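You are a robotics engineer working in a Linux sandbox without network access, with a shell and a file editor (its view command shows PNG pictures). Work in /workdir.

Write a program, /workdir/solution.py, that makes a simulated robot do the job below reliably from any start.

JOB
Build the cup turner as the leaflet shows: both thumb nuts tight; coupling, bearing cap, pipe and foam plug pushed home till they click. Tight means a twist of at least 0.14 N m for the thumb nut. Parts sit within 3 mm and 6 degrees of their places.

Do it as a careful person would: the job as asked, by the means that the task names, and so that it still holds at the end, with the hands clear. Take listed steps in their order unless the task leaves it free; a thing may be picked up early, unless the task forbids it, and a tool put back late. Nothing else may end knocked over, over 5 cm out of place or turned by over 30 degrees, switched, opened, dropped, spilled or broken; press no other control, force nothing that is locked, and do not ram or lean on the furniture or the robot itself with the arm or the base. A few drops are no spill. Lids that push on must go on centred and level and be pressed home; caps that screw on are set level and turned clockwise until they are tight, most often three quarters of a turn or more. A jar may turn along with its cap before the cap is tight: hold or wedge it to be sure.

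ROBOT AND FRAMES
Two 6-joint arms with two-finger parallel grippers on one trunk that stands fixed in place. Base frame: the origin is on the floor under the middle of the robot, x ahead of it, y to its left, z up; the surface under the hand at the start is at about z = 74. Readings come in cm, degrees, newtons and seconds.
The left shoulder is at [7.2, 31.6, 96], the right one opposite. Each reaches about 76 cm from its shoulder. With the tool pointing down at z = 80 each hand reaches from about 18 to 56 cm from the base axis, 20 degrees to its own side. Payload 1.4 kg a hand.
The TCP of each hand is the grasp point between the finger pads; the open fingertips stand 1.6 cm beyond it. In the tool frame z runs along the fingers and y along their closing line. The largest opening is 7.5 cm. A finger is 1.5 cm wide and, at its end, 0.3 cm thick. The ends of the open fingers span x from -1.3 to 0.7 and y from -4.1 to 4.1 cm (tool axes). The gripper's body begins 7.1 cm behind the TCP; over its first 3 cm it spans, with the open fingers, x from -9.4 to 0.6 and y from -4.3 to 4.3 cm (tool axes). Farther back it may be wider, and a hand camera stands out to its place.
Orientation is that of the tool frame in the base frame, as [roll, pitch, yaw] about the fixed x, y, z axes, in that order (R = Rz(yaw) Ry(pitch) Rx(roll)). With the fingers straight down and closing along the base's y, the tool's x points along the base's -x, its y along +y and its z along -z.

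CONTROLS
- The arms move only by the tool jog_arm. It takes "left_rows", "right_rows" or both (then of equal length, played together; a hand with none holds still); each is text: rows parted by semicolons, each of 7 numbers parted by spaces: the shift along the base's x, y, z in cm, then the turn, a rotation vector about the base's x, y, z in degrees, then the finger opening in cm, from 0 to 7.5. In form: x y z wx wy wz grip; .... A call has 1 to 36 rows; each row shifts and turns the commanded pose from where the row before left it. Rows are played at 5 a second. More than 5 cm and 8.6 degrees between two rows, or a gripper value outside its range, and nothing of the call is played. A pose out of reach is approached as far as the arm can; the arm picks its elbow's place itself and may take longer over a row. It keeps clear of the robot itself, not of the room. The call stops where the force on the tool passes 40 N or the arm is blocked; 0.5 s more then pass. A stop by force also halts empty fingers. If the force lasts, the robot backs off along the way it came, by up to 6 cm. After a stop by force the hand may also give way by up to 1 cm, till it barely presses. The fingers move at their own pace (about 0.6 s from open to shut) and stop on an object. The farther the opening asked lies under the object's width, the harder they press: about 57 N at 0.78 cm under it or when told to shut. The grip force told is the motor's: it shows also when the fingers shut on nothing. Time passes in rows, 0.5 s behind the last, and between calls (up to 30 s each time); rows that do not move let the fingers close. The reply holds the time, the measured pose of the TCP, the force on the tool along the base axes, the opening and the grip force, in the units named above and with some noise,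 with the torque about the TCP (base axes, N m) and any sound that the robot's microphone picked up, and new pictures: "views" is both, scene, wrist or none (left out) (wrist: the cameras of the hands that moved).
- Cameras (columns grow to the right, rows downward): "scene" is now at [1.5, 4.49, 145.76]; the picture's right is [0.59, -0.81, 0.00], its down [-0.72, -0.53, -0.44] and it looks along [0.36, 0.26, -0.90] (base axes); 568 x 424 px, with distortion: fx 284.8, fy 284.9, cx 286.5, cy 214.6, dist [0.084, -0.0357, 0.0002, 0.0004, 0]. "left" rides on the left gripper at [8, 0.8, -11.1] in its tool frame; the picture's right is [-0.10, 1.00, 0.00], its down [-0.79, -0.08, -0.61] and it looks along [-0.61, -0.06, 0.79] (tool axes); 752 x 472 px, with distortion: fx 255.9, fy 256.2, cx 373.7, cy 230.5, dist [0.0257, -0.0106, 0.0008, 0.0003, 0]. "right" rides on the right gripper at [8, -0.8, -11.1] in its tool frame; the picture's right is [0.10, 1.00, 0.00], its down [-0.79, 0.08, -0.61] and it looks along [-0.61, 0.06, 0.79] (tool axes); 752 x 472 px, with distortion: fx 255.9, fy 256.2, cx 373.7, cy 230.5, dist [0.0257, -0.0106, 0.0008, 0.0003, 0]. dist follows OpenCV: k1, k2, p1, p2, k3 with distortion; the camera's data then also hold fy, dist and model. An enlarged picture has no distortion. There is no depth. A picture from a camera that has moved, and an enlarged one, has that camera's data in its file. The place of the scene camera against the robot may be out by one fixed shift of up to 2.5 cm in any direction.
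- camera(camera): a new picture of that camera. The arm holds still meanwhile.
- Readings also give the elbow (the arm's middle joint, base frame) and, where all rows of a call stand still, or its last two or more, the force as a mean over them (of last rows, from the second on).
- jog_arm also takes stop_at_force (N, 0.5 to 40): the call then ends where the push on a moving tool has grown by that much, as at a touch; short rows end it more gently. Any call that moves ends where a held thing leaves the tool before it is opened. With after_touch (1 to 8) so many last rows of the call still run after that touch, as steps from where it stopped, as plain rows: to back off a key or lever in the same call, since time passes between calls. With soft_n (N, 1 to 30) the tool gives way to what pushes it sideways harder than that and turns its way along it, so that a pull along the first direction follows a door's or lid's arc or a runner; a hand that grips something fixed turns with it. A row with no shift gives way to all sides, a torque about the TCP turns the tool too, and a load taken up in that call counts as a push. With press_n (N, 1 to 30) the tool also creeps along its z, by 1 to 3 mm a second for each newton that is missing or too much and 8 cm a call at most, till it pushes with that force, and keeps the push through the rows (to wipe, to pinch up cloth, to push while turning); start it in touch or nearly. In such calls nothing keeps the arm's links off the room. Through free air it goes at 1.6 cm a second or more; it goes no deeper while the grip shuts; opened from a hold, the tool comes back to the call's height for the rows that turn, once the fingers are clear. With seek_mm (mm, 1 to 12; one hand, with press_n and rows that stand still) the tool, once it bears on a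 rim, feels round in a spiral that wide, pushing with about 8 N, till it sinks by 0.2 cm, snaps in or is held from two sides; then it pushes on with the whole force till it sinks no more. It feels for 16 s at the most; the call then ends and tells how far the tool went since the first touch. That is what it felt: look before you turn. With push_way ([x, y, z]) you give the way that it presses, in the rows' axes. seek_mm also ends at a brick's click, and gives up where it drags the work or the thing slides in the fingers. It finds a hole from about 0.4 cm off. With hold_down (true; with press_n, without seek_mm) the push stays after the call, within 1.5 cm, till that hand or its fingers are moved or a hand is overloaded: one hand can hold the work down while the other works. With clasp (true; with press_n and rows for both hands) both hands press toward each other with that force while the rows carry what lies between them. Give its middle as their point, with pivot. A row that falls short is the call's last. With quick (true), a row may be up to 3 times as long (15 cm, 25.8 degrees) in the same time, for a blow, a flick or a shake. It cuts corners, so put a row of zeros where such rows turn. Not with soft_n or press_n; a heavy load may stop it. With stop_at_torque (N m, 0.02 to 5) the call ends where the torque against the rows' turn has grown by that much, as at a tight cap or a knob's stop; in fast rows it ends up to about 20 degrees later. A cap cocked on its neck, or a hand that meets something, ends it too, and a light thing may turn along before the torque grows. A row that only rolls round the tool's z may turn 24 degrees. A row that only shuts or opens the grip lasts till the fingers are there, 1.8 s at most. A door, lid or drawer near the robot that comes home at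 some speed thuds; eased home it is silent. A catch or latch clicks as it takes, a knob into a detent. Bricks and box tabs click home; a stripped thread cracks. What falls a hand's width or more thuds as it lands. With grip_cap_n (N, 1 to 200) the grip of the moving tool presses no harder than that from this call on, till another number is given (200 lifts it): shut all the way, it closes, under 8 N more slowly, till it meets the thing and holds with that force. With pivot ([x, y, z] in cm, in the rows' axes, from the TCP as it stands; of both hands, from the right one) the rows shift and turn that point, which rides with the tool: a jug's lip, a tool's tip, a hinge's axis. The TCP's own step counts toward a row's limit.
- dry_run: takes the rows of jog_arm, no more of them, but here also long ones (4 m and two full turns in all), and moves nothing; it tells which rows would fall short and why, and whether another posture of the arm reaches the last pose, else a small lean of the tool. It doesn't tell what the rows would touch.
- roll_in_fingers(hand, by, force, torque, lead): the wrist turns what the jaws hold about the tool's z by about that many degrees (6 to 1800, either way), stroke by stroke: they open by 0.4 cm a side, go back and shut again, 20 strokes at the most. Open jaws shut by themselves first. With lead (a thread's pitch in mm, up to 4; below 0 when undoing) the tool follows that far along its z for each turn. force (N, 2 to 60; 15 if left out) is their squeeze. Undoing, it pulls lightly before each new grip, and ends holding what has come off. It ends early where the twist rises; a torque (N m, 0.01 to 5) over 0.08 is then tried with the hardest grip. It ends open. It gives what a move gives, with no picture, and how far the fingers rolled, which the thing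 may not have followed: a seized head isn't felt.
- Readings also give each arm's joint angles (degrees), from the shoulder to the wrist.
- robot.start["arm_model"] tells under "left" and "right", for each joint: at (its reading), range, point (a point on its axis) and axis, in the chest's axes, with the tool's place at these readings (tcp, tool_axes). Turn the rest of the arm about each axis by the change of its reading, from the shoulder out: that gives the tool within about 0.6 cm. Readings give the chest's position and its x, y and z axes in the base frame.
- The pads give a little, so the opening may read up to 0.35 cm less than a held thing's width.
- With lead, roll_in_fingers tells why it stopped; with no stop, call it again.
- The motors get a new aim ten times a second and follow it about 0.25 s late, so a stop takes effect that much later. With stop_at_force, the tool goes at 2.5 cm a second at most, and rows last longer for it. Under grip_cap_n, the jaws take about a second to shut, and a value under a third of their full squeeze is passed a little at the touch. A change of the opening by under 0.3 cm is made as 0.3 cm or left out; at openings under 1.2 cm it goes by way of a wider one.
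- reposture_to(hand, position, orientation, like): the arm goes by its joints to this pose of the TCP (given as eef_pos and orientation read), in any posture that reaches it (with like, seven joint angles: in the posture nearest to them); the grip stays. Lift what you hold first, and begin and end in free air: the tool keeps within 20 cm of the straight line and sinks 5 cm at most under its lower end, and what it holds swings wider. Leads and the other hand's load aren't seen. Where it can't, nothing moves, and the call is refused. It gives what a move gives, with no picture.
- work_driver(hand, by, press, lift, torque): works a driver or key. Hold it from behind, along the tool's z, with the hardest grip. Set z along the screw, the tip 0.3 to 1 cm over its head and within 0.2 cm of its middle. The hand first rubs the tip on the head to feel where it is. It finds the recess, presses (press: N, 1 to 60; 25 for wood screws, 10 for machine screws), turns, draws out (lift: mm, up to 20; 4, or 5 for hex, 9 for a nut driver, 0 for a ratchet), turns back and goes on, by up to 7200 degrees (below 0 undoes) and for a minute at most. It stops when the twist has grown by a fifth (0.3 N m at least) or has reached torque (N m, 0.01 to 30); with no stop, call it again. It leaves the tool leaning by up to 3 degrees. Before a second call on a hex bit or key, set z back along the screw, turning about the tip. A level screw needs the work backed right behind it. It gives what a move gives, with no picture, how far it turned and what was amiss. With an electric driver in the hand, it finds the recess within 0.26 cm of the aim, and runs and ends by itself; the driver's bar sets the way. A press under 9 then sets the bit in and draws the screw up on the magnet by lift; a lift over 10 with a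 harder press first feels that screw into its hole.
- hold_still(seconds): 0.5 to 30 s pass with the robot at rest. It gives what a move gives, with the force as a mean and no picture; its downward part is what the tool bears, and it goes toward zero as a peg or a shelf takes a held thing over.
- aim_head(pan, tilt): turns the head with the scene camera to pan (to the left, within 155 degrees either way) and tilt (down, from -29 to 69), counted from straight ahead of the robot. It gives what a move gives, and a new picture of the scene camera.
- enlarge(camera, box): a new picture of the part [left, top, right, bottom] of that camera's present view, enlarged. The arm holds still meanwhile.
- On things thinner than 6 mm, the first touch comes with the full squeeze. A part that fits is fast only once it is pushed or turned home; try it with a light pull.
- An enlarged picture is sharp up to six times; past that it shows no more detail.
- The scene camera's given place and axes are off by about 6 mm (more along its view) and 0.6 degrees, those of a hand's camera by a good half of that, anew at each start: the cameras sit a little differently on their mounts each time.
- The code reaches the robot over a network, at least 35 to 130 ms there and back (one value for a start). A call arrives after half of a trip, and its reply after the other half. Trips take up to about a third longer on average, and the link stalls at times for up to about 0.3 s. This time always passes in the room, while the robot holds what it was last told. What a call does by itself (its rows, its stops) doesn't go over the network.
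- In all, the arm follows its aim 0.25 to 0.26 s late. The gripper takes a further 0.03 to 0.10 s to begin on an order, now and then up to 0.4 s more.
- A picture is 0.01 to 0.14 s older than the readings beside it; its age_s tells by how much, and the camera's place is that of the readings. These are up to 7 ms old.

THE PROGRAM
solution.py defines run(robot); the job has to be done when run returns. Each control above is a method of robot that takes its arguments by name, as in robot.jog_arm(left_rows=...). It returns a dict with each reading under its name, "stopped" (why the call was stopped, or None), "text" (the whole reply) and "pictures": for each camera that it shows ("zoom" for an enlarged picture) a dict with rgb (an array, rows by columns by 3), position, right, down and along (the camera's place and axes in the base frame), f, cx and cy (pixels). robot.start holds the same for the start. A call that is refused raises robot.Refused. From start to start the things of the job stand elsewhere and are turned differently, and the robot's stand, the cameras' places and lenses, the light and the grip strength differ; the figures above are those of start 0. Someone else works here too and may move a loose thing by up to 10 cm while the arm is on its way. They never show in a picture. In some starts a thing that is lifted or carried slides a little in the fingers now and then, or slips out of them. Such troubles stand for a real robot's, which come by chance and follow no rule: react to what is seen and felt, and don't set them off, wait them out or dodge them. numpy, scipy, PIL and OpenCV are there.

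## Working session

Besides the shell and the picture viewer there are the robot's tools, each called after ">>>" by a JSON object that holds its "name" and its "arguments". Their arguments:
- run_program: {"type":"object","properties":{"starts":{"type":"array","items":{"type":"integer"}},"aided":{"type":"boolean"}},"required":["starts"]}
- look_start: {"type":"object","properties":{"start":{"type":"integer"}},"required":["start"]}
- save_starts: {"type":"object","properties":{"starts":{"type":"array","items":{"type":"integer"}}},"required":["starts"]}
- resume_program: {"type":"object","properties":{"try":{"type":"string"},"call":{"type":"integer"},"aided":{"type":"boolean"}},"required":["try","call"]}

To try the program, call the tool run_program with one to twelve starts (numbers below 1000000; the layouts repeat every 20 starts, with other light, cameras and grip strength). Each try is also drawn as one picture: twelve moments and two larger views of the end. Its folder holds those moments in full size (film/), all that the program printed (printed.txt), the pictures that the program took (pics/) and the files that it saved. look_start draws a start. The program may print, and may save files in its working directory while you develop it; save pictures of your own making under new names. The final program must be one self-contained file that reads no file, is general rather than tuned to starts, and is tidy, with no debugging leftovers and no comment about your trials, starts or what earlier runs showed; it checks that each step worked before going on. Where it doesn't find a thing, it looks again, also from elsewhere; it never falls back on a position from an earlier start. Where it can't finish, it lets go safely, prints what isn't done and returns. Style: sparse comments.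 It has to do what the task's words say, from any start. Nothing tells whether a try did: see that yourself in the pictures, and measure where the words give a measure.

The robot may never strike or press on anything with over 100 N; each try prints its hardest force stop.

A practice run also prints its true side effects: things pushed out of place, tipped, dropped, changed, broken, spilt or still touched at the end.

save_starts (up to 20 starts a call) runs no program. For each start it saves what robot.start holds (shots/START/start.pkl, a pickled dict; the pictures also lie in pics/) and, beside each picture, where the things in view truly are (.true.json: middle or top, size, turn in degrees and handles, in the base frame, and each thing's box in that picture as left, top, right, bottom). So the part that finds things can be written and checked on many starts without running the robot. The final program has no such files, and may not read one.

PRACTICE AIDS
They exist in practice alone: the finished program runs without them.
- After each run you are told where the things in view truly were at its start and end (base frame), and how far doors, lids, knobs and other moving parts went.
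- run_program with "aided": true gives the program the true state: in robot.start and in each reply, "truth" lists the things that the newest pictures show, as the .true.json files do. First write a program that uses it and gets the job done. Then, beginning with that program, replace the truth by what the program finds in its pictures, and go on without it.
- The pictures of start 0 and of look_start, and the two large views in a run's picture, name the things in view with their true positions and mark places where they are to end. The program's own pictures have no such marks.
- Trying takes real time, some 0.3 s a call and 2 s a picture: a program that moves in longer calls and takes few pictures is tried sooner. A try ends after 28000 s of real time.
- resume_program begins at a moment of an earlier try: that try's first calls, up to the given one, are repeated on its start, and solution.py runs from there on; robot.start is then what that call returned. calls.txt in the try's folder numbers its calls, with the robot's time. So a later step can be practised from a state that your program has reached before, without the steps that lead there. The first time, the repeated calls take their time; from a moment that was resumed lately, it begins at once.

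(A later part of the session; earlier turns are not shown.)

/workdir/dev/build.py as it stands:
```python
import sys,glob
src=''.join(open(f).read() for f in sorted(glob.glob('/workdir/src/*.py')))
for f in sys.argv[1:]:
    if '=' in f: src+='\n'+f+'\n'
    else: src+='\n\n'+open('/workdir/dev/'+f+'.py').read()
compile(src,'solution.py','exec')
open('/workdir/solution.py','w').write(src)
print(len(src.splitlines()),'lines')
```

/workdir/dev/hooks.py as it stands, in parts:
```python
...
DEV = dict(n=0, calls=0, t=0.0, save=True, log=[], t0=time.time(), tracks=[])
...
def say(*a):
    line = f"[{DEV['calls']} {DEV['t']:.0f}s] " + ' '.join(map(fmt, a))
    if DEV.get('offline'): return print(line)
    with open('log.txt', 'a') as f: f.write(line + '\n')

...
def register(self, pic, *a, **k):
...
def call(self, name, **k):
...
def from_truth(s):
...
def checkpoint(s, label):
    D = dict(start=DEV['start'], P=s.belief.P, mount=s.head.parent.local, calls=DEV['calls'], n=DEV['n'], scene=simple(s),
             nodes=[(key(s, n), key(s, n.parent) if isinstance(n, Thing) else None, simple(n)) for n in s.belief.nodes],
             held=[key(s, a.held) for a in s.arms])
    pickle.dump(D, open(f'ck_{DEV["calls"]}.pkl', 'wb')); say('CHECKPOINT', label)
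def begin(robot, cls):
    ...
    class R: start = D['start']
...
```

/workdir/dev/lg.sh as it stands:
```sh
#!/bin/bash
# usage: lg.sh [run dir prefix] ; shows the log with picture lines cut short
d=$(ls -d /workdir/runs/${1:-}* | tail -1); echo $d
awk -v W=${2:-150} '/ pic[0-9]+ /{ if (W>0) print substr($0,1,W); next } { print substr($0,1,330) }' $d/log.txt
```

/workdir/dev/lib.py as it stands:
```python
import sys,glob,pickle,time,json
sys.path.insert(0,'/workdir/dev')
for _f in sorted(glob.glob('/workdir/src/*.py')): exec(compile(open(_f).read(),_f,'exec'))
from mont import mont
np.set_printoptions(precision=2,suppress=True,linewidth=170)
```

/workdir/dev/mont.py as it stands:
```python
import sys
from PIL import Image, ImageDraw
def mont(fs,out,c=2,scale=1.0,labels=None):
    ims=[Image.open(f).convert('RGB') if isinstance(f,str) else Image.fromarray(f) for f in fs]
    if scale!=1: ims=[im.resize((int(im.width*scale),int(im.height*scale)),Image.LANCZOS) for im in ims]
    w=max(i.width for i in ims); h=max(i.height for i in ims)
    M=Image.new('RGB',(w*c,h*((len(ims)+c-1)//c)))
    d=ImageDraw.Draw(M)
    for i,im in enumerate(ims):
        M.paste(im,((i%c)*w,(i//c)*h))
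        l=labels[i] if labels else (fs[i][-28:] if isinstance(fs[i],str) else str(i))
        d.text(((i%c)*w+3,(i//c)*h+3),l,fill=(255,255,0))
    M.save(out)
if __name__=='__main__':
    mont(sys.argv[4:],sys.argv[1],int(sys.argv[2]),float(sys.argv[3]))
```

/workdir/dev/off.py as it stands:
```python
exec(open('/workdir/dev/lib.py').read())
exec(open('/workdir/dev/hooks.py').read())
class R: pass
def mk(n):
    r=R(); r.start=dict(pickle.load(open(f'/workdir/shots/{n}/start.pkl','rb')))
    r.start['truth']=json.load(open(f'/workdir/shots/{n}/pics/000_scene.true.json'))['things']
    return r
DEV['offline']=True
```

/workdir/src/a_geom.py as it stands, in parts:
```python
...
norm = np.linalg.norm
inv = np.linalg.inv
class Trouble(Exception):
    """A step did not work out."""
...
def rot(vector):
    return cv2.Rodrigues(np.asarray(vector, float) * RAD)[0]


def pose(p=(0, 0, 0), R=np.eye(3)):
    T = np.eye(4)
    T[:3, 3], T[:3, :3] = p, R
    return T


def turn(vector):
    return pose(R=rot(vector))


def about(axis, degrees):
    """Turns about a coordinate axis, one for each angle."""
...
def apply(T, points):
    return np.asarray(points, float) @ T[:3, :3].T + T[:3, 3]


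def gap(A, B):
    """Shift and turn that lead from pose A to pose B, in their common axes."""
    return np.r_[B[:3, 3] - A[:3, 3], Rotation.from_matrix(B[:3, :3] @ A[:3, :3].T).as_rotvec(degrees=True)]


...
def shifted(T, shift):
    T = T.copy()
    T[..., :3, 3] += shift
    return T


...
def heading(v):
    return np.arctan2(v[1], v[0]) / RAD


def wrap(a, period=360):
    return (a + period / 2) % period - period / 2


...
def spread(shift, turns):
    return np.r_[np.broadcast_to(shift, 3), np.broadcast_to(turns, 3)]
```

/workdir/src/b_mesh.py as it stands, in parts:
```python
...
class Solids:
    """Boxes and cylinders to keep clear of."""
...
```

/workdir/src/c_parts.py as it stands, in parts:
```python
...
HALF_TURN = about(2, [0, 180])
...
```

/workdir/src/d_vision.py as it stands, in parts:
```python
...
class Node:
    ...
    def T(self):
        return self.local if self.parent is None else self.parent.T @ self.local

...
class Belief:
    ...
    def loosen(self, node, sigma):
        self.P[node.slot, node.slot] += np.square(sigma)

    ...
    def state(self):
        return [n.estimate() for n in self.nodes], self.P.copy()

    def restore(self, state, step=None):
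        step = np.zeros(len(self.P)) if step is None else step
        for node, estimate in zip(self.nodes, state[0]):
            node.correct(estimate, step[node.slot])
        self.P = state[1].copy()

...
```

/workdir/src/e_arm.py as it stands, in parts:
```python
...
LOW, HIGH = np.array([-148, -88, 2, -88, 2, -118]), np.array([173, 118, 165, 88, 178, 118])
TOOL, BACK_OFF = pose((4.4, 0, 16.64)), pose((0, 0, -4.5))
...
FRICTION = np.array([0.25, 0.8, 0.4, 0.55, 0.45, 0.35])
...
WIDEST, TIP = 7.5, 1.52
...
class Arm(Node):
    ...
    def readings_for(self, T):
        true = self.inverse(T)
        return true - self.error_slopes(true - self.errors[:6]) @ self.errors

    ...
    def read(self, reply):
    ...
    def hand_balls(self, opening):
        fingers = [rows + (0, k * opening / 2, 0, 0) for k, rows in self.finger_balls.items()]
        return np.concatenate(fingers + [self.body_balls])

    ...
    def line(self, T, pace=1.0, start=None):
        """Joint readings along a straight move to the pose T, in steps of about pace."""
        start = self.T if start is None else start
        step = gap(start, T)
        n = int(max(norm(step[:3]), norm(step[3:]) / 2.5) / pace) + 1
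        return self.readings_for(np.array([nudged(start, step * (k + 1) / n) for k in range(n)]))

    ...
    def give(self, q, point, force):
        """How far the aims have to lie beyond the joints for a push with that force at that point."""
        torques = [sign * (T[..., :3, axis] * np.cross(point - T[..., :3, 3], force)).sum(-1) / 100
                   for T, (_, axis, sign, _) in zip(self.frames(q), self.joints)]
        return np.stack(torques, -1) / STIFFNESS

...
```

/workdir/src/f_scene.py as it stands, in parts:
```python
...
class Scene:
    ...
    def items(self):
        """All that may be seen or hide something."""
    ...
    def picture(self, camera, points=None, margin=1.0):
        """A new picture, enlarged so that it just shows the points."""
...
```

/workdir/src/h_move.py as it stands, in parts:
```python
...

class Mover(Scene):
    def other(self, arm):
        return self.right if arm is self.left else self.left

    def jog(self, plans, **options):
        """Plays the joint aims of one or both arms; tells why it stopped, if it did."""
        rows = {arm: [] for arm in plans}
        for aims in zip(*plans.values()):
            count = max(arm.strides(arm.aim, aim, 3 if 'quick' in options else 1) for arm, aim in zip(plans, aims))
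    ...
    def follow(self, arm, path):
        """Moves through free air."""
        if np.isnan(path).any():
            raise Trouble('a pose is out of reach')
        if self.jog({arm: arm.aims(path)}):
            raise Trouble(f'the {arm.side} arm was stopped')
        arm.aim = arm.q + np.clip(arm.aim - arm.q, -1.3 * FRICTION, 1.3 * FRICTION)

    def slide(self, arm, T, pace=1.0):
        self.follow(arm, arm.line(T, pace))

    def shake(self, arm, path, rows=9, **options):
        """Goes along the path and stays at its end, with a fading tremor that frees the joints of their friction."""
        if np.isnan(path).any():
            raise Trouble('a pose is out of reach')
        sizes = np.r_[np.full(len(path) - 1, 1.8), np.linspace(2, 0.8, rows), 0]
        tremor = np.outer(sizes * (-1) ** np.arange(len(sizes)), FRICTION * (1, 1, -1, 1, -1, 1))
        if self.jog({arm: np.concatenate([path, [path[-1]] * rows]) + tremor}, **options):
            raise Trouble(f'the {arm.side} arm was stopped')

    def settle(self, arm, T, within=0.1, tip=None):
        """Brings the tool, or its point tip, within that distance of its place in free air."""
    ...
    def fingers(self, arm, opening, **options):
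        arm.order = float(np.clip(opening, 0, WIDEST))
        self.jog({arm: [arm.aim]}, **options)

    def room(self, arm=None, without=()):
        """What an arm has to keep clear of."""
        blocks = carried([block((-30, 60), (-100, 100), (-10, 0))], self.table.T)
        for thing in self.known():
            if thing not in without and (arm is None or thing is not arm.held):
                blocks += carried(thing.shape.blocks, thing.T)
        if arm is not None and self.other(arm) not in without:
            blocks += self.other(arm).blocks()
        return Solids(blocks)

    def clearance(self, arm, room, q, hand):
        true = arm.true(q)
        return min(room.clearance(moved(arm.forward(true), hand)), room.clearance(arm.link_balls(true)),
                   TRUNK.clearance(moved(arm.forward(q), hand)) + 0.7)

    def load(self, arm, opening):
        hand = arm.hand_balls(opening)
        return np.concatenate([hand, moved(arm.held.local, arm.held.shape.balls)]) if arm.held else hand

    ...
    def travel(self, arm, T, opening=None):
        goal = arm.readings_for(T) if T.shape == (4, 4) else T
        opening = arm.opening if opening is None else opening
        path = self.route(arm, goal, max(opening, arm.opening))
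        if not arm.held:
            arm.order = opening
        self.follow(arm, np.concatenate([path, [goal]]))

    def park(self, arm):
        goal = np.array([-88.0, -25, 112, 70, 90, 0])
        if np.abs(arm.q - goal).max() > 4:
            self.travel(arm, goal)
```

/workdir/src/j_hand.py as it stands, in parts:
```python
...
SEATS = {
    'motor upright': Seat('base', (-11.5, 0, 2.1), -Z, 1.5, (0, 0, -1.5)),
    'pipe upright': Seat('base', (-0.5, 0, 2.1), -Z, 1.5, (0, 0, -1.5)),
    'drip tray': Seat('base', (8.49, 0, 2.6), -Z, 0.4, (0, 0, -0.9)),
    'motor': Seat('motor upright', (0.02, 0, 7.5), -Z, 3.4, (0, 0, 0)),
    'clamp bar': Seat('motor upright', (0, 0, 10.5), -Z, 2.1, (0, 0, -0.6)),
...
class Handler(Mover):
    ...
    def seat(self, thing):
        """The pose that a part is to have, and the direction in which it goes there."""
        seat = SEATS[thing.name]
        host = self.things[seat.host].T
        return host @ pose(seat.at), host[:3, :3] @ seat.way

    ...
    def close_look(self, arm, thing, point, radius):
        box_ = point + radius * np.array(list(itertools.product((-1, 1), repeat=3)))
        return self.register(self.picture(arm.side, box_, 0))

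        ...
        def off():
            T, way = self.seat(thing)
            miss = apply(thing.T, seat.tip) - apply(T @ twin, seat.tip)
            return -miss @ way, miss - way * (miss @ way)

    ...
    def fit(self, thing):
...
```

```bash
cd /workdir; python - <<'EOF'
import pickle,numpy as np,json,glob
from scipy.spatial.transform import Rotation as R
np.set_printoptions(precision=3,suppress=True)
L=pickle.load(open('runs/021_start0/log.pkl','rb'))
fs=sorted(glob.glob('runs/021_start0/pics/*.json')); fs=[f for f in fs if 'true' not in f]
idx=[i for i,(n,k,r) in enumerate(L) if n in('camera','enlarge')]
print(len(fs),len(idx))
for i,f in zip(idx,fs[-len(idx):]):
    d=json.load(open(f)); j=i
    while 't' not in L[j][2]: j-=1
    r=L[j][2]; Rm=R.from_euler('xyz',r['left_orientation'],degrees=True).as_matrix()
    print(i+185,f[-14:],d.get('age_s'),Rm.T@(np.array(d['position'])-r['left_eef_pos']))
EOF
```

```text
18 18
198 /241_zoom.json 0.116 [  8.078   0.75  -11.116]
199 /242_left.json 0.11 [  8.069   0.746 -11.116]
202 /245_left.json 0.123 [  8.027   0.747 -11.066]
204 /247_zoom.json 0.12 [  8.031   0.735 -11.072]
210 /254_left.json 0.117 [  7.989   0.768 -11.104]
212 /256_zoom.json 0.104 [  7.995   0.724 -11.066]
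216 /260_zoom.json 0.12 [  7.956   0.785 -11.076]
231 /276_zoom.json 0.096 [  8.105   0.773 -11.097]
252 /299_zoom.json 0.105 [  8.08    0.75  -11.084]
273 /322_zoom.json 0.116 [  8.055   0.733 -11.098]
274 /323_left.json 0.112 [  8.077   0.728 -11.107]
277 /326_left.json 0.096 [  7.988   0.839 -11.075]
279 /328_zoom.json 0.11 [  8.029   0.845 -11.128]
286 /335_left.json 0.094 [  8.004   0.852 -11.084]
288 /338_zoom.json 0.118 [  8.032   0.869 -11.092]
294 /344_left.json 0.094 [  7.999   0.828 -11.075]
295 /345_left.json 0.097 [  7.999   0.828 -11.075]
297 /347_zoom.json 0.097 [  8.009   0.829 -11.076]
```

```bash
cd /workdir; grep -E "pic4[3-8]" runs/021_start0/log.txt; python dev/mont.py /tmp/m.png 2 1 runs/021_start0/film/10_625s.png runs/021_start0/film/11_641s.png
```

```text
[273 594s]   pic43 left x3.8 0.9s MB:0.75/213(0.04) L:0.62/183 base:0.67/57(0.09) MU:0.47/87(0.06) motor:0.21/184(0.05) bar:0.57/208(0.05) n2:0.39/166(0.05)
[277 603s]   pic44 left x1.0 0.4s PB:0.69/141(0.38) coup:0.41/56(0.35) bush:0.44/90(0.41) pipe:0.65/114(0.35) foam:0.81/46(0.33) L:0.54/130
[279 605s]   pic45 left x3.3 0.4s bush:0.24/52(0.14) pipe:0.56/74(0.17) L:0.56/246 coup:0.50/217(0.14)
[286 623s]   pic46 left x1.0 0.4s base:0.58/42(0.06) PU:0.60/52(0.05) tray:0.62/44(0.07) motor:0.41/43(0.06) bar:0.57/118(0.05) n1:0.33/115(0.03) n2:0.40/137(0.06) coup:0.45/65(0.14) L:0.49/111
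[288 625s]   pic47 left x2.6 0.8s base:0.59/73(0.07) MU:0.17/14(0.07) PU:0.71/84(0.07) motor:0.19/21(0.05) bar:0.08/220(0.05) n2:0.18/190(0.04) coup:0.65/180(0.11) L:0.53/159 n1:0.22/159(0.05)
[297 641s]   pic48 left x2.1 0.8s base:0.64/32(0.09) MU:0.11/51(0.08) PU:0.69/73(0.08) tray:0.46/20(0.10) motor:0.10/135(0.06) bar:0.06/287(0.06) n1:0.10/208(0.06) n2:0.08/186(0.04) coup:0.63/38(0.01) L:0.50/226
```

View /workdir/runs/021_start0/v046.jpg

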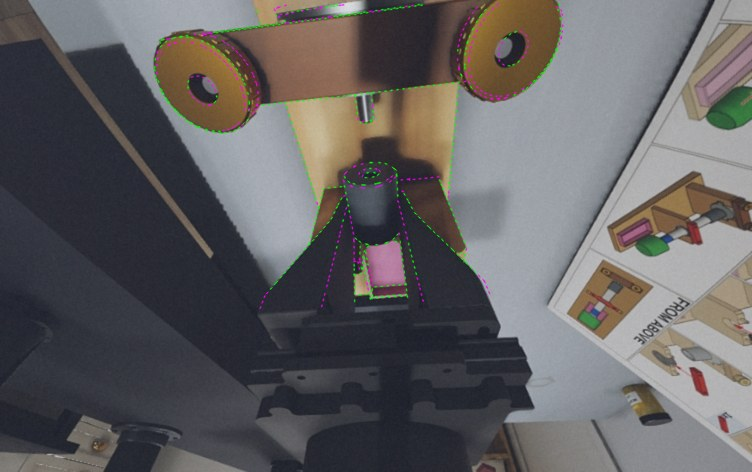

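```bash
cd /workdir; cat > dev/replay.py <<'EOF'
# offline replay of a run's calls: R = Replay(run, first_call)
exec(open('/workdir/dev/off.py').read())
class Replay:
    def __init__(self, run, skip=0, start=None):
        d = glob.glob(f'/workdir/runs/{run}*')[0]
        self.log = pickle.load(open(d + '/log.pkl', 'rb'))
        fs = [f for f in sorted(glob.glob(d + '/pics/*.json'), key=lambda f: int(f.split('/')[-1].split('_')[0])) if 'true' not in f]
        idx = [i for i, (n, k, r) in enumerate(self.log) if n in ('camera', 'enlarge', 'aim_head')]
        self.files = dict(zip(idx, fs[-len(idx):])); self.i = skip
        self.start = start or [r for n, k, r in self.log[:skip] if 't' in r][-1]
    def __getattr__(self, name):
        def f(**k):
            n, kk, r = self.log[self.i]
            if n != name: raise SystemExit(f'diverged at {self.i}: {n} vs {name}')
            r = dict(r)
            if self.i in self.files:
                fn = self.files[self.i]; d = json.load(open(fn)); d['rgb'] = np.array(Image.open(fn[:-5] + '.png').convert('RGB'))
                r['pictures'] = {fn.split('_')[-1][:-5]: d}
            self.i += 1
            return r
        return f
EOF
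cat > /tmp/r1.py <<'EOF'
exec(open('/workdir/dev/replay.py').read())
os.chdir('/tmp')
RESUME=('021_start0',275)
rb=Replay('021',275-184)
s=begin(rb,Screwer); T=s.things
reg=Scene.register
def hook(self,pic,*a,**k):
    if DEV['n']==46:
        st=self.belief.state(); arm=self.left
        for label,f in (('camera shift',lambda: self.belief.loosen(arm.camera,spread(0.3,0))),('upright tilt',lambda: self.belief.loosen(T['motor upright'],(0.05,0,0,0,1.5,0)))):
            c0=arm.camera.T; u0=T['motor upright'].T; f(); reg(self,pic); print(label,gap(c0,arm.camera.T),gap(u0,T['motor upright'].T)); self.belief.restore(st)
        raise SystemExit
    return reg(self,pic,*a,**k)
Scene.register=hook
SEATS['coupling'] = SEATS['coupling']._replace(proud=0.6)
s.fit(T['coupling'])
EOF
python /tmp/r1.py
```

```text
[275 0s] resumed [0. 0. 0. 0. 0. 0.]
[275 0s] resumed [0. 0. 0. 0. 0. 0.]
[275 0s] coupling plan (2.74 inf) ([0.3 0.  0.6] [-0.01 -0.   -1.  ] [-0.02 -0.04 -1.  ] (1.29 0 4.90) (1.45 0 3.60))
[277 603s]   pic44 left x1.0 0.3s PB:0.69/141(0.38) coup:0.41/56(0.35) bush:0.44/90(0.41) pipe:0.65/114(0.35) foam:0.81/46(0.33) L:0.54/130
[279 605s]   pic45 left x3.3 0.4s bush:0.24/52(0.14) pipe:0.56/74(0.17) L:0.56/246 coup:0.50/217(0.14)
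[286 623s]   pic46 left x1.0 0.5s base:0.58/42(0.06) PU:0.60/52(0.05) tray:0.62/44(0.07) motor:0.41/43(0.06) bar:0.57/118(0.05) n1:0.33/115(0.03) n2:0.40/137(0.06) coup:0.45/65(0.14) L:0.49/111
[288 625s]   pic47 left x2.6 1.4s base:0.60/72(0.12) PU:0.70/82(0.11) coup:0.65/179(0.13) MU:0.68/11(0.12) motor:0.36/22(0.10) bar:0.30/202(0.10) n1:0.20/149(0.10) n2:0.24/184(0.09) L:0.37/160
camera shift [ 0.01 -0.06 -0.06 -0.15 -0.02 -0.1 ] [-0.    0.   -0.01 -0.    0.   -0.  ]
[288 625s]   pic48 left x2.6 0.7s base:0.60/73(0.07) PU:0.69/82(0.07) coup:0.66/178(0.11) L:0.54/159 motor:0.57/23(0.15) bar:0.51/197(0.14) n1:0.26/151(0.13) n2:0.39/188(0.13)
upright tilt [ 0.01 -0.02  0.03 -0.08 -0.02 -0.1 ] [-0.    0.15 -0.01  0.29 -0.   -0.01]
```

```bash
cd /workdir; cat >> dev/hooks.py <<'EOF'

def truth(s, *names, cam='scene'):
    if cam: s.picture(cam)
    r = s.call('hold_still', seconds=0.5)
    return [(x['name'].split()[-1], x['centre'], x['yaw'], x['tilt']) for x in r.get('truth', []) if any(n in x['name'] for n in names)]
EOF
cat > dev/t3.py <<'EOF'
def main(robot):
    s = begin(robot, Screwer); T = s.things
    arm = s.left; c = T['coupling']
    way = s.seat(c)[1]
    T0 = arm.T
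    say(truth(s, 'coupling', 'motor upright', 'base', 'geared', cam='left'))
    for F in (4, 5.5, 7, 9, 11, 13):
        P = shifted(T0, way * ((arm.T[:3, 3] - T0[:3, 3]) @ way + 0.1))
        q = arm.readings_for(P[None])
        s.shake(arm, q + arm.give(q[0], P[:3, 3], F * way), 5)
        say(F, gap(T0, arm.T), arm.force, truth(s, 'coupling', 'motor upright', 'base', 'geared', cam=None))
        if (arm.T[:3, 3] - T0[:3, 3]) @ way > 1.8: break
    s.shake(arm, arm.q[None], 3)
    say(gap(T0, arm.T), arm.force, truth(s, 'coupling', 'motor upright', 'base', 'geared', cam='left'))
    s.fingers(arm, 4)
    s.call('hold_still', seconds=3)
    say(gap(T0, arm.T), arm.force, truth(s, 'coupling', 'motor upright', 'base', 'geared', cam='left'))
EOF
python dev/build.py hooks t3 "RESUME=('021_start0',293)"; tail -5 runs/021_start0/calls.txt; grep -c . runs/021_start0/calls.txt; sed -n '290,296p' runs/021_start0/calls.txt | cut -c1-150
```

```text
1571 lines
293 639.4 s jog_arm
294 639.4 s camera
295 639.5 s camera
296 640.7 s hold_still
297 640.7 s enlarge
297
290 631.3 s jog_arm
291 633.8 s jog_arm
292 636.4 s jog_arm
293 639.4 s jog_arm
294 639.4 s camera
295 639.5 s camera
296 640.7 s hold_still
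```

>>> {"name": "resume_program", "arguments": {"try": "021_start0", "call": 293, "aided": true}}

```text
start 0: the program ran to its end; ended at 659 s after 15 calls; force stops 0; side effects: none; picture: runs/022_start0/film.png
truly, at the start (base frame, cm): turner base middle [32.5, 30.0, 75.0], turned -90.0 degrees; motor upright middle [37.2, 70.3, 81.0], turned -89.0 degrees; pipe upright middle [37.4, 63.3, 80.0], turned -89.0 degrees; drip tray middle [19.7, 11.2, 76.7], turned 67.0 degrees; geared motor middle [37.6, 55.2, 79.0], turned 97.0 degrees; clamp bar middle [45.1, 72.1, 76.4], turned -4.0 degrees; bearing bush middle [31.6, -8.9, 77.6], turned -95.0 degrees; thumb nut middle [31.1, 59.6, 76.4], turned 131.0 degrees; thumb nut middle [29.8, 47.2, 74.6], turned 6.0 degrees; shaft coupling middle [31.8, -1.8, 77.1], turned 89.0 degrees; bearing cap middle [19.9, 66.8, 76.4], turned 180.0 degrees; banded pipe middle [39.8, -0.5, 76.8], turned -95.0 degrees; green foam plug middle [31.9, 6.4, 78.6], turned -91.0 degrees; motor parts board middle [31.4, 62.2, 75.4], turned -89.0 degrees; pipe parts board middle [30.3, -0.3, 75.0], turned -91.0 degrees; purple t-shirt middle [35.1, -39.0, 76.8], its own corners (two of the hem, then the upper outer ends) [[33.3, -45.3, 74.2], [42.0, -42.4, 74.2], [44.7, -39.4, 74.1], [26.9, -43.4, 74.1]], the middle of its top edge [37.2, -29.0, 74.2], 20% lying open
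truly, at the end (base frame, cm): turner base middle [32.4, 31.9, 75.0], turned -90.0 degrees; motor upright middle [32.3, 43.4, 81.3], turned -90.0 degrees; pipe upright middle [32.3, 32.4, 80.3], turned -90.0 degrees; drip tray middle [32.5, 23.4, 76.6], turned -90.0 degrees; geared motor middle [32.3, 42.6, 83.6], turned -155.0 degrees; clamp bar middle [32.2, 43.5, 86.6], turned -90.0 degrees; bearing bush middle [31.6, -8.9, 77.6], turned 179.0 degrees; thumb nut middle [36.0, 43.4, 87.8], turned 115.0 degrees; thumb nut middle [28.6, 43.4, 87.8], turned -98.0 degrees; shaft coupling middle [32.2, 40.7, 77.4], turned 90.0 degrees; banded pipe middle [39.8, -0.5, 76.9], turned 179.0 degrees; green foam plug middle [31.9, 6.4, 78.7], turned 179.0 degrees; motor parts board middle [31.4, 62.2, 75.4], turned -89.0 degrees; cup turner leaflet middle [64.1, 27.6, 87.3], turned -89.0 degrees; purple t-shirt middle [35.1, -39.0, 76.8], its own corners (two of the hem, then the upper outer ends) [[33.3, -45.3, 74.2], [42.0, -42.4, 74.2], [44.7, -39.4, 74.1], [26.9, -43.4, 74.1]], the middle of its top edge [37.2, -29.0, 74.2], 20% lying open; pipe parts board middle [30.3, -0.3, 75.0], turned -91.0 degrees
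done 256s real, cpu 3
```

```bash
cd /workdir; dev/lg.sh 022 120
```

```text
/workdir/runs/022_start0
[293 0s] resumed [ 0.    0.05  0.05 -0.1   0.    0.  ]
[293 0s] resumed [ 0.    0.01 -0.05  0.04  0.    0.  ]
[295 642s] ((base (32.40 30.00 75.00) -90.00 0) (upright (32.30 41.90 81.40) -90.00 4) (motor (32.30 41.30 83.70) -90.00 86) (coupling (32.30 37.80 83.80) -121.00 89))
[297 645s] 4 [ 0.02  0.09  0.02  0.1  -0.09  0.  ] [-0.8 -3.9  0.7] ((base (32.40 30.00 75.00) -90.00 0) (upright (32.30 41.90 81.40) -90.00 4) (motor (32.30 41.30 83.70) -90.00 86) (coupling (32.30 37.90 83.80) -121.00 89))
[299 648s] 5.50 [ 0.01  0.65  0.01  1.4  -0.05  0.18] [-1.4 -3.8 -1.8] ((base (32.40 30.60 75.00) -90.00 0) (upright (32.30 42.60 81.40) -90.00 5) (motor (32.30 42.00 83.70) -90.00 85) (coupling (32.30 38.50 83.80) -170.00 90))
[301 651s] 7 [ 0.07  1.83  0.    2.79 -0.15  0.47] [ 0.4 -2.7 -3.7] ((base (32.40 31.90 75.00) -90.00 0) (upright (32.30 43.80 81.40) -90.00 4) (motor (32.30 43.30 83.70) -90.00 86) (coupling (32.30 39.70 83.80) 124.00 91))
[304 653s] [-0.    1.58 -0.12  1.99 -0.17  0.48] [-2.4 -1.8  0. ] ((base (32.40 31.90 75.00) -90.00 0) (upright (32.30 43.70 81.40) -90.00 3) (motor (32.30 43.10 83.60) -90.00 87) (coupling (32.30 39.50 83.70) 134.00 91))
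[308 659s] [ 0.03  1.58 -0.1   1.99 -0.17  0.48] [ 0.5 -0.1  0. ] ((base (32.40 31.90 75.00) -90.00 0) (upright (32.30 43.40 81.30) -90.00 0) (motor (32.30 42.60 83.60) -155.00 90) (coupling (32.20 40.70 77.40) 90.00 90))
```

```bash
cd /workdir; cat > src/l_push.py <<'EOF'


# ---------------------------------------------------------------- push fits

Brace = namedtuple('Brace', 'arm node T point way')


class Pusher(Screwer):
    def brace(self, arm, node, point, way, turns, opening, keep_off):
        """Sets the fingertips against a point of node, ready to push that way; all is given in the node's frame."""
        local = shifted(turns, point) @ pose((0, 0, -TIP))
        poses, ahead = node.T @ local, node.T[:3, :3] @ way
        q = arm.readings_for(poses)
        lead = arm.give(q, apply(node.T, point), 25 * ahead)
        ease = np.minimum(arm.ease(poses), arm.ease(poses @ BACK_OFF))
        ease = np.minimum(ease, np.nan_to_num(np.minimum(q + lead - LOW, HIGH - q - lead).min(1)))
        cost = np.where(ease > 3, np.abs(np.nan_to_num(lead)).max(1) / 2 + 25 / np.maximum(ease, 1), np.inf)
        room, hand = self.room(arm, extra=keep_off), arm.hand_balls(opening)
        for k in np.argsort(cost)[:np.isfinite(cost).sum()]:
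            if all(self.clearance(arm, room, arm.readings_for(T), hand[hand[:, 2] < top]) > 0.5
                   for T, top in ((poses[k], -1), (shifted(poses[k], -2.5 * ahead), 2), (poses[k] @ BACK_OFF, 2))):
                break
        else:
            raise Trouble(f'the {arm.side} hand cannot hold the work')
        say('brace', cost[k], poses[k][:3, 2], poses[k][:3, 0], lead[k])
        self.travel(arm, shifted(node.T @ local[k], -2.5 * ahead), max(opening, 1))
        self.register(self.picture(arm.side))
        arm.order = opening
        self.shake(arm, arm.line(shifted(node.T @ local[k], -0.4 * ahead), 0.6), 3)
        return Brace(arm, node, local[k], point, way)

    def hold_base(self, arm, keep_off):
        turns = np.array([a @ b for a in about(1, np.arange(130, 231, 5)) for b in HALF_TURN])
        return self.brace(arm, self.things['base'], (11, 0, 2.1), -Z, turns, WIDEST, keep_off)

    def back_motor(self, arm, keep_off):
        turns = np.array([a @ b @ c for a in about(2, np.arange(-45, 46, 15)) for b in about(1, np.arange(90, 151, 10))
                          for c in about(2, np.arange(0, 360, 45))])
        return self.brace(arm, self.things['motor'], (-1.3, 0, 0), X, turns, 0, keep_off)

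    def bear(self, plans, rows=4):
        """plans give each arm a pose, a point and the force to apply there."""
        paths = {}
        for arm, (T, point, force) in plans.items():
            q = arm.readings_for(T)
            paths[arm] = q + arm.give(q, point, force) + tremor(1, rows)
            if np.isnan(q).any():
                raise Trouble('a pose is out of reach')
        return self.jog(paths)
EOF
python - <<'EOF'
p='/workdir/src/h_move.py'; s=open(p).read()
s=s.replace("""class Mover(Scene):""","""def tremor(moving, still):
    \"\"\"A fading tremor that frees the joints of their friction.\"\"\"
    sizes = np.r_[np.full(moving - 1, 1.8), np.linspace(2, 0.8, still), 0]
    return np.outer(sizes * (-1) ** np.arange(len(sizes)), FRICTION * (1, 1, -1, 1, -1, 1))


class Mover(Scene):""")
s=s.replace('''        """Goes along the path and stays at its end, with a fading tremor that frees the joints of their friction."""
''','')
s=s.replace("""        sizes = np.r_[np.full(len(path) - 1, 1.8), np.linspace(2, 0.8, rows), 0]
        tremor = np.outer(sizes * (-1) ** np.arange(len(sizes)), FRICTION * (1, 1, -1, 1, -1, 1))
""","").replace("* rows]) + tremor}","* rows]) + tremor(len(path), rows)}")
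s=s.replace("def room(self, arm=None, without=()):","def room(self, arm=None, without=(), extra=()):").replace("return Solids(blocks)","return Solids(blocks + list(extra))")
open(p,'w').write(s)
EOF
cat > dev/t3.py <<'EOF'
def main(robot):
    s = begin(robot, Pusher); T = s.things
    arm = s.left; c = T['coupling']; MU = T['motor upright']
    names = ('coupling', 'motor upright', 'base', 'geared')
    s.belief.loosen(MU, (0.1, 0, 0.05, 0, 3, 0))
    s.close_look(arm, c, c.T[:3, 3], 4)
    say(gap(pose(SEATS[MU.name].at), MU.local))
    b = s.hold_base(s.right, ())
    say(truth(s, *names, cam='left'))
    def hold(F): return (b.node.T @ b.T, apply(b.node.T, b.point), F * b.node.T[:3, :3] @ b.way)
    for F in (3, 10, 20, 28):
        s.bear({s.right: hold(F)})
        say(F, gap(b.node.T @ b.T, s.right.T), s.right.force, s.right.aim - s.right.q)
    checkpoint(s, 'held')
    twin = min(c.shape.twins, key=lambda t: norm(gap(s.seat(c)[0] @ t, c.T)[3:]))
    for F in range(4, 32, 2):
        S, way = s.seat(c); short = (S[:3, 3] - c.T[:3, 3]) @ way
        P = shifted(S @ twin, -way * (short - 0.1)) @ inv(c.local)
        s.bear({arm: (P, c.T[:3, 3], F * way)})
        say(F, short, gap(P, arm.T), arm.force, s.right.force, truth(s, *names, cam=None))
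        if 'click' in DEV['log'][-2][2]['text'] or short < -1.5: break
    P = arm.T
    for F in (F * .6, F * .3, 0): s.bear({arm: (P, c.T[:3, 3], F * way)})
    say(arm.force, truth(s, *names, cam='left'))
    s.fingers(arm, 4)
    for F in (18, 8, 0): s.bear({s.right: hold(F)})
    say(arm.force, truth(s, *names, cam='left'))
    checkpoint(s, 'coupling pressed')
EOF
python dev/build.py hooks t3 "RESUME=('021_start0',293)"
```

```text
1634 lines
```

>>> {"name": "resume_program", "arguments": {"try": "021_start0", "call": 293, "aided": true}}

```text
start 0: the program ran to its end; ended at 706 s after 44 calls; force stops 0; side effects: ct base is still touched; ct nut is still touched; picture: runs/023_start0/film.png
truly, at the start (base frame, cm): turner base middle [32.5, 30.0, 75.0], turned -90.0 degrees; motor upright middle [37.2, 70.3, 81.0], turned -89.0 degrees; pipe upright middle [37.4, 63.3, 80.0], turned -89.0 degrees; drip tray middle [19.7, 11.2, 76.7], turned 67.0 degrees; geared motor middle [37.6, 55.2, 79.0], turned 97.0 degrees; clamp bar middle [45.1, 72.1, 76.4], turned -4.0 degrees; bearing bush middle [31.6, -8.9, 77.6], turned -95.0 degrees; thumb nut middle [31.1, 59.6, 76.4], turned 131.0 degrees; thumb nut middle [29.8, 47.2, 74.6], turned 6.0 degrees; shaft coupling middle [31.8, -1.8, 77.1], turned 89.0 degrees; bearing cap middle [19.9, 66.8, 76.4], turned 180.0 degrees; banded pipe middle [39.8, -0.5, 76.8], turned -95.0 degrees; green foam plug middle [31.9, 6.4, 78.6], turned -91.0 degrees; motor parts board middle [31.4, 62.2, 75.4], turned -89.0 degrees; pipe parts board middle [30.3, -0.3, 75.0], turned -91.0 degrees; purple t-shirt middle [35.1, -39.0, 76.8], its own corners (two of the hem, then the upper outer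 ends) [[33.3, -45.3, 74.2], [42.0, -42.4, 74.2], [44.7, -39.4, 74.1], [26.9, -43.4, 74.1]], the middle of its top edge [37.2, -29.0, 74.2], 20% lying open
truly, at the end (base frame, cm): turner base middle [32.4, 30.1, 75.0], turned -90.0 degrees; motor upright middle [32.3, 42.0, 81.4], turned -90.0 degrees; pipe upright middle [32.4, 30.6, 80.3], turned -90.0 degrees; drip tray middle [32.5, 21.7, 76.6], turned -90.0 degrees; geared motor middle [32.3, 41.4, 83.7], turned -88.0 degrees; clamp bar middle [32.3, 42.4, 86.6], turned -90.0 degrees; thumb nut middle [36.0, 42.4, 87.9], turned 115.0 degrees; thumb nut middle [28.6, 42.4, 87.9], turned -98.0 degrees; shaft coupling middle [32.3, 38.8, 83.8], turned -41.0 degrees; bearing cap middle [19.9, 66.8, 76.4], turned -178.0 degrees; green foam plug middle [31.9, 6.4, 78.7], turned 179.0 degrees; pipe parts board middle [30.3, -0.3, 75.0], turned -91.0 degrees; motor parts board middle [31.4, 62.2, 75.4], turned -89.0 degrees; cup turner leaflet middle [64.1, 27.6, 87.3], turned -89.0 degrees
done 117s real, cpu 5
```

```bash
cd /workdir; dev/lg.sh 023 200
```

```text
/workdir/runs/023_start0
[293 0s] resumed [ 0.    0.05  0.05 -0.1   0.    0.  ]
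[293 0s] resumed [ 0.    0.01 -0.05  0.04  0.    0.  ]
[294 0s]   pic48 left x2.1 1.2s base:0.71/32(0.12) PU:0.67/74(0.12) tray:0.45/20(0.15) coup:0.57/38(0.01) L:0.46/226 MU:0.68/28(0.22) motor:0.23/73(0.75) bar:0.55/268(0.97) n1:0.35/238(1.08) n2:0.42/2
[294 0s] [-0.13  0.01  0.04  0.   -4.28 -0.21]
[294 0s] brace 6.31 [-0.02  0.34 -0.94] [-0.01 -0.94 -0.34] [0.16 9.59 5.22 5.81 0.83 0.04]
[297 653s]   pic49 right x1.0 0.4s MB:0.75/14(0.49) R:0.44/174 base:0.46/153(0.38) PU:0.54/44(0.37) tray:0.36/180(0.36) PB:0.61/82(0.33)
[300 657s] ((base (32.40 30.00 75.00) -90.00 0) (upright (32.30 41.90 81.40) -90.00 4) (motor (32.30 41.30 83.70) -90.00 86) (coupling (32.30 37.80 83.80) -120.00 89))
[301 658s] 3 [ 0.16  0.38  0.3   0.36 -0.38  0.09] [0.8 3.5 3.5] [-0.08  0.4   2.76 -0.19 -0.04  0.04]
[302 660s] 10 [-0.02  0.32  0.11  0.46 -0.2   0.07] [ 0.  -0.6  8.8] [-0.11  3.62  2.69  2.44  0.39 -0.12]
[303 662s] 20 [-0.13  0.23 -0.1   0.06  0.07  0.18] [ 1.7  2.7 18.6] [-0.08  7.    5.24  4.22  0.85 -0.05]
[304 664s] 28 [-0.27 -0.14 -0.48 -0.64  0.53  0.16] [ 0.8  0.2 25.2] [ 0.05 10.02  6.26  5.93  1.23  0.01]
[304 664s] CHECKPOINT held
[306 666s] 4 1.07 [ 0.11  0.09 -0.08  0.91 -0.23 -0.27] [ 1.4 -3.6  0.3] [-0.8  0.  25.7] ((base (32.40 30.00 75.00) -90.00 0) (upright (32.30 42.00 81.40) -90.00 5) (motor (32.30 41.40 83.70) -90.00 85) (coupling (32.30 38.00 84.00) -96.00 84))
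[308 669s] 6 0.84 [ 0.13  0.22 -0.03  1.   -0.11 -0.18] [ 0.6 -4.5 -0.2] [-0.8 -0.8 26.2] ((base (32.40 30.00 75.00) -90.00 0) (upright (32.30 42.00 81.40) -90.00 5) (motor (32.30 41.50 83.70) -90.00 85) (coupling (32.30 38.30 84.00) -98.00 84))
[310 672s] 8 0.50 [ 0.16  0.17  0.04  1.1  -0.19  0.04] [-0.9 -7.5  2. ] [-0.1 -1.1 24.8] ((base (32.40 30.00 75.00) -90.00 0) (upright (32.30 42.10 81.40) -90.00 6) (motor (32.30 41.60 83.70) -90.00 84) (coupling (32.30 38.50 84.00) -97.00 84))
[312 674s] 10 0.22 [ 0.17  0.12  0.09  0.99 -0.17 -0.16] [ 0.4 -9.6  5.6] [-0.3 -0.2 25.3] ((base (32.40 30.00 75.00) -90.00 0) (upright (32.30 42.20 81.40) -90.00 7) (motor (32.30 41.80 83.70) -90.00 83) (coupling (32.30 38.70 84.10) -98.00 84))
[314 677s] 12 -0.02 [ 0.22  0.11  0.15  0.89 -0.25 -0.04] [  0.  -12.6   5. ] [-0.2  0.4 24.8] ((base (32.40 30.00 75.00) -90.00 0) (upright (32.40 42.30 81.40) -90.00 8) (motor (32.40 41.80 83.70) -91.00 83) (coupling (32.30 38.90 84.10) -97.00 84))
[316 680s] 14 -0.22 [ 0.24  0.1   0.21  0.99 -0.23 -0.13] [ -1.6 -15.4   5.4] [-0.2  0.4 25.5] ((base (32.40 30.00 75.00) -90.00 0) (upright (32.40 42.40 81.50) -90.00 8) (motor (32.40 41.90 83.80) -93.00 82) (coupling (32.40 39.00 84.10) -97.00 84))
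[317 681s]     jog_arm heard: snap
[318 682s] 16 -0.41 [ 0.31  0.37  0.26  1.49 -0.49  0.01] [  0.5 -15.4   6.8] [-0.1  0.7 25.5] ((base (32.40 30.00 75.00) -90.00 0) (upright (32.40 42.40 81.50) -90.00 8) (motor (32.40 42.00 83.80) -94.00 82) (coupling (32.40 39.50 84.10) -96.00 85))
[320 685s] 18 -0.88 [ 0.36  0.16  0.37  1.18 -0.76 -0.14] [ -0.9 -19.4   7.9] [-1.4  0.1 25.1] ((base (32.40 30.10 75.00) -90.00 0) (upright (32.40 42.50 81.60) -90.00 10) (motor (32.50 42.20 83.90) -95.00 80) (coupling (32.50 39.60 84.20) -93.00 84))
[322 687s] 20 -1.13 [ 0.43  0.14  0.5   0.98 -0.85  0.08] [ -1.8 -19.3  10.3] [-0.7  0.5 26.4] ((base (32.40 30.10 75.00) -90.00 0) (upright (32.50 42.70 81.60) -90.00 11) (motor (32.50 42.40 83.90) -96.00 79) (coupling (32.50 39.80 84.30) -92.00 84))
[324 690s] 22 -1.36 [ 0.48  0.21  0.6   1.18 -1.03  0.21] [ -0.1 -20.3  13.5] [-0.6  1.2 24.9] ((base (32.40 30.10 75.00) -90.00 0) (upright (32.50 42.90 81.70) -90.00 12) (motor (32.60 42.60 84.00) -96.00 78) (coupling (32.50 40.10 84.40) -90.00 84))
[326 693s] 24 -1.67 [ 0.49  0.24  0.77  0.89 -1.31  0.77] [ -1.5 -22.3  12.8] [-0.1 -0.3 25.2] ((base (32.40 30.10 75.00) -90.00 0) (upright (32.50 43.10 81.70) -90.00 14) (motor (32.50 42.90 84.10) -95.00 76) (coupling (32.50 40.40 84.50) -88.00 84))
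[331 699s] [ 1.5 -2.7  4.2] ((base (32.40 30.10 75.00) -90.00 0) (upright (32.50 42.80 81.90) -90.00 11) (motor (32.50 42.50 84.30) -95.00 79) (coupling (32.50 40.00 84.70) -88.00 82))
[337 706s] [ 1.4 -0.8  0.1] ((base (32.40 30.10 75.00) -90.00 0) (upright (32.30 42.00 81.40) -90.00 4) (motor (32.30 41.40 83.70) -88.00 86) (coupling (32.30 38.80 83.80) -41.00 89))
[337 706s] CHECKPOINT coupling pressed
```

```bash
cd /workdir; python - <<'EOF'
import pickle
L=pickle.load(open('runs/023_start0/log.pkl','rb'))
for n,k,r in L:
    if 'snap' in r['text']: print(r.keys()); print(r['text'][-300:]); print(r.get('heard'))
EOF
cat > dev/t4.py <<'EOF'
def main(robot):
    s = begin(robot, Pusher); T = s.things; from_truth(s)
    b = T['base']; arm = s.left
    s.park(s.right)
    turnby = wrap(-90 - heading(b.T[:3, 0]))
    best = None
    for flip in HALF_TURN:
        grip = pose((1.52, 0, 1.74 + TIP), rot(90 * Z) @ rot(180 * Y)) @ flip
        for t in (turnby, turnby - 360 * np.sign(turnby)):
            P = np.array([b.T @ turn(a * Z) @ grip for a in np.linspace(0, t, 20)])
            e = arm.ease(P).min(); say(t, e)
            if best is None or e > best[0]: best = (e, grip, t)
    e, grip, t = best
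    s.travel(arm, b.T @ grip @ BACK_OFF, 3.7)
    s.register(s.picture('left'))
    s.slide(arm, b.T @ grip @ pose((0, 0, -1.0)))
    s.close_look(arm, b, apply(b.T, (1.5, 0, 2)), 4)
    s.settle(arm, b.T @ grip @ pose((0, 0, -0.6)), 0.12)
    P = b.T @ grip; q = arm.readings_for(P[None])
    s.shake(arm, q + arm.give(q[0], P[:3, 3], -3 * Z), 5)
    say(gap(P, arm.T), arm.force)
    s.fingers(arm, 0); say(arm.opening, gap(P, arm.T))
    s.close_look(arm, b, apply(b.T, (1.5, 0, 2)), 4)
    centre = b.T.copy()
    def at(a, h): return shifted(centre @ turn(a * Z) @ grip, h * Z)
    def go(poses, w):
        q = arm.readings_for(np.array(poses))
        s.follow(arm, q + arm.give(q, np.array(poses)[:, :3, 3], w * Z))
    go([at(0, h) for h in np.linspace(0.3, 3, 8)], 4)
    say(gap(at(0, 3), arm.T), arm.force, arm.moment, arm.opening, truth(s, 'base', cam='left'))
    go([at(a, 3) for a in np.linspace(0, t, 40)], 4)
    say(gap(at(t, 3), arm.T), arm.force, arm.moment, arm.opening, truth(s, 'base', cam='left'))
    go([at(t, h) for h in np.linspace(3, -0.2, 10)], 0)
    s.fingers(arm, 3.5)
    s.slide(arm, arm.T @ BACK_OFF)
    say(truth(s, 'base', cam='left'))
EOF
python dev/build.py hooks t4
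```

```text
dict_keys(['stopped', 'text', 't', 'left_eef_pos', 'left_orientation', 'left_ft_force', 'left_moment', 'left_gripper_width', 'left_grasp_force', 'left_joint angles', 'left_elbow', 'right_eef_pos', 'right_orientation', 'right_ft_force', 'right_moment', 'right_gripper_width', 'right_grasp_force', 'right_joint angles', 'right_elbow', "left joints allow a turn about the tool's z of", 'chest position', 'chest axes', 'head pan, tilt', 'heard'])
: [61.4, 69.5, 0.0, 42.3, 49.7, 79.9, -28.0]
right_elbow: [18.78, -6.49, 105.19]
left joints allow a turn about the tool's z of: [10.0, -230.0]
chest position: [-0.03, -0.05, 95.99]
chest axes: [[1.0, 0.0, 0.0004], [0.0, 1.0, 0.0006], [-0.0004, -0.0006, 1.0]]
head pan, tilt: [36.3, 63.8]
heard: snap
snap
1640 lines
```

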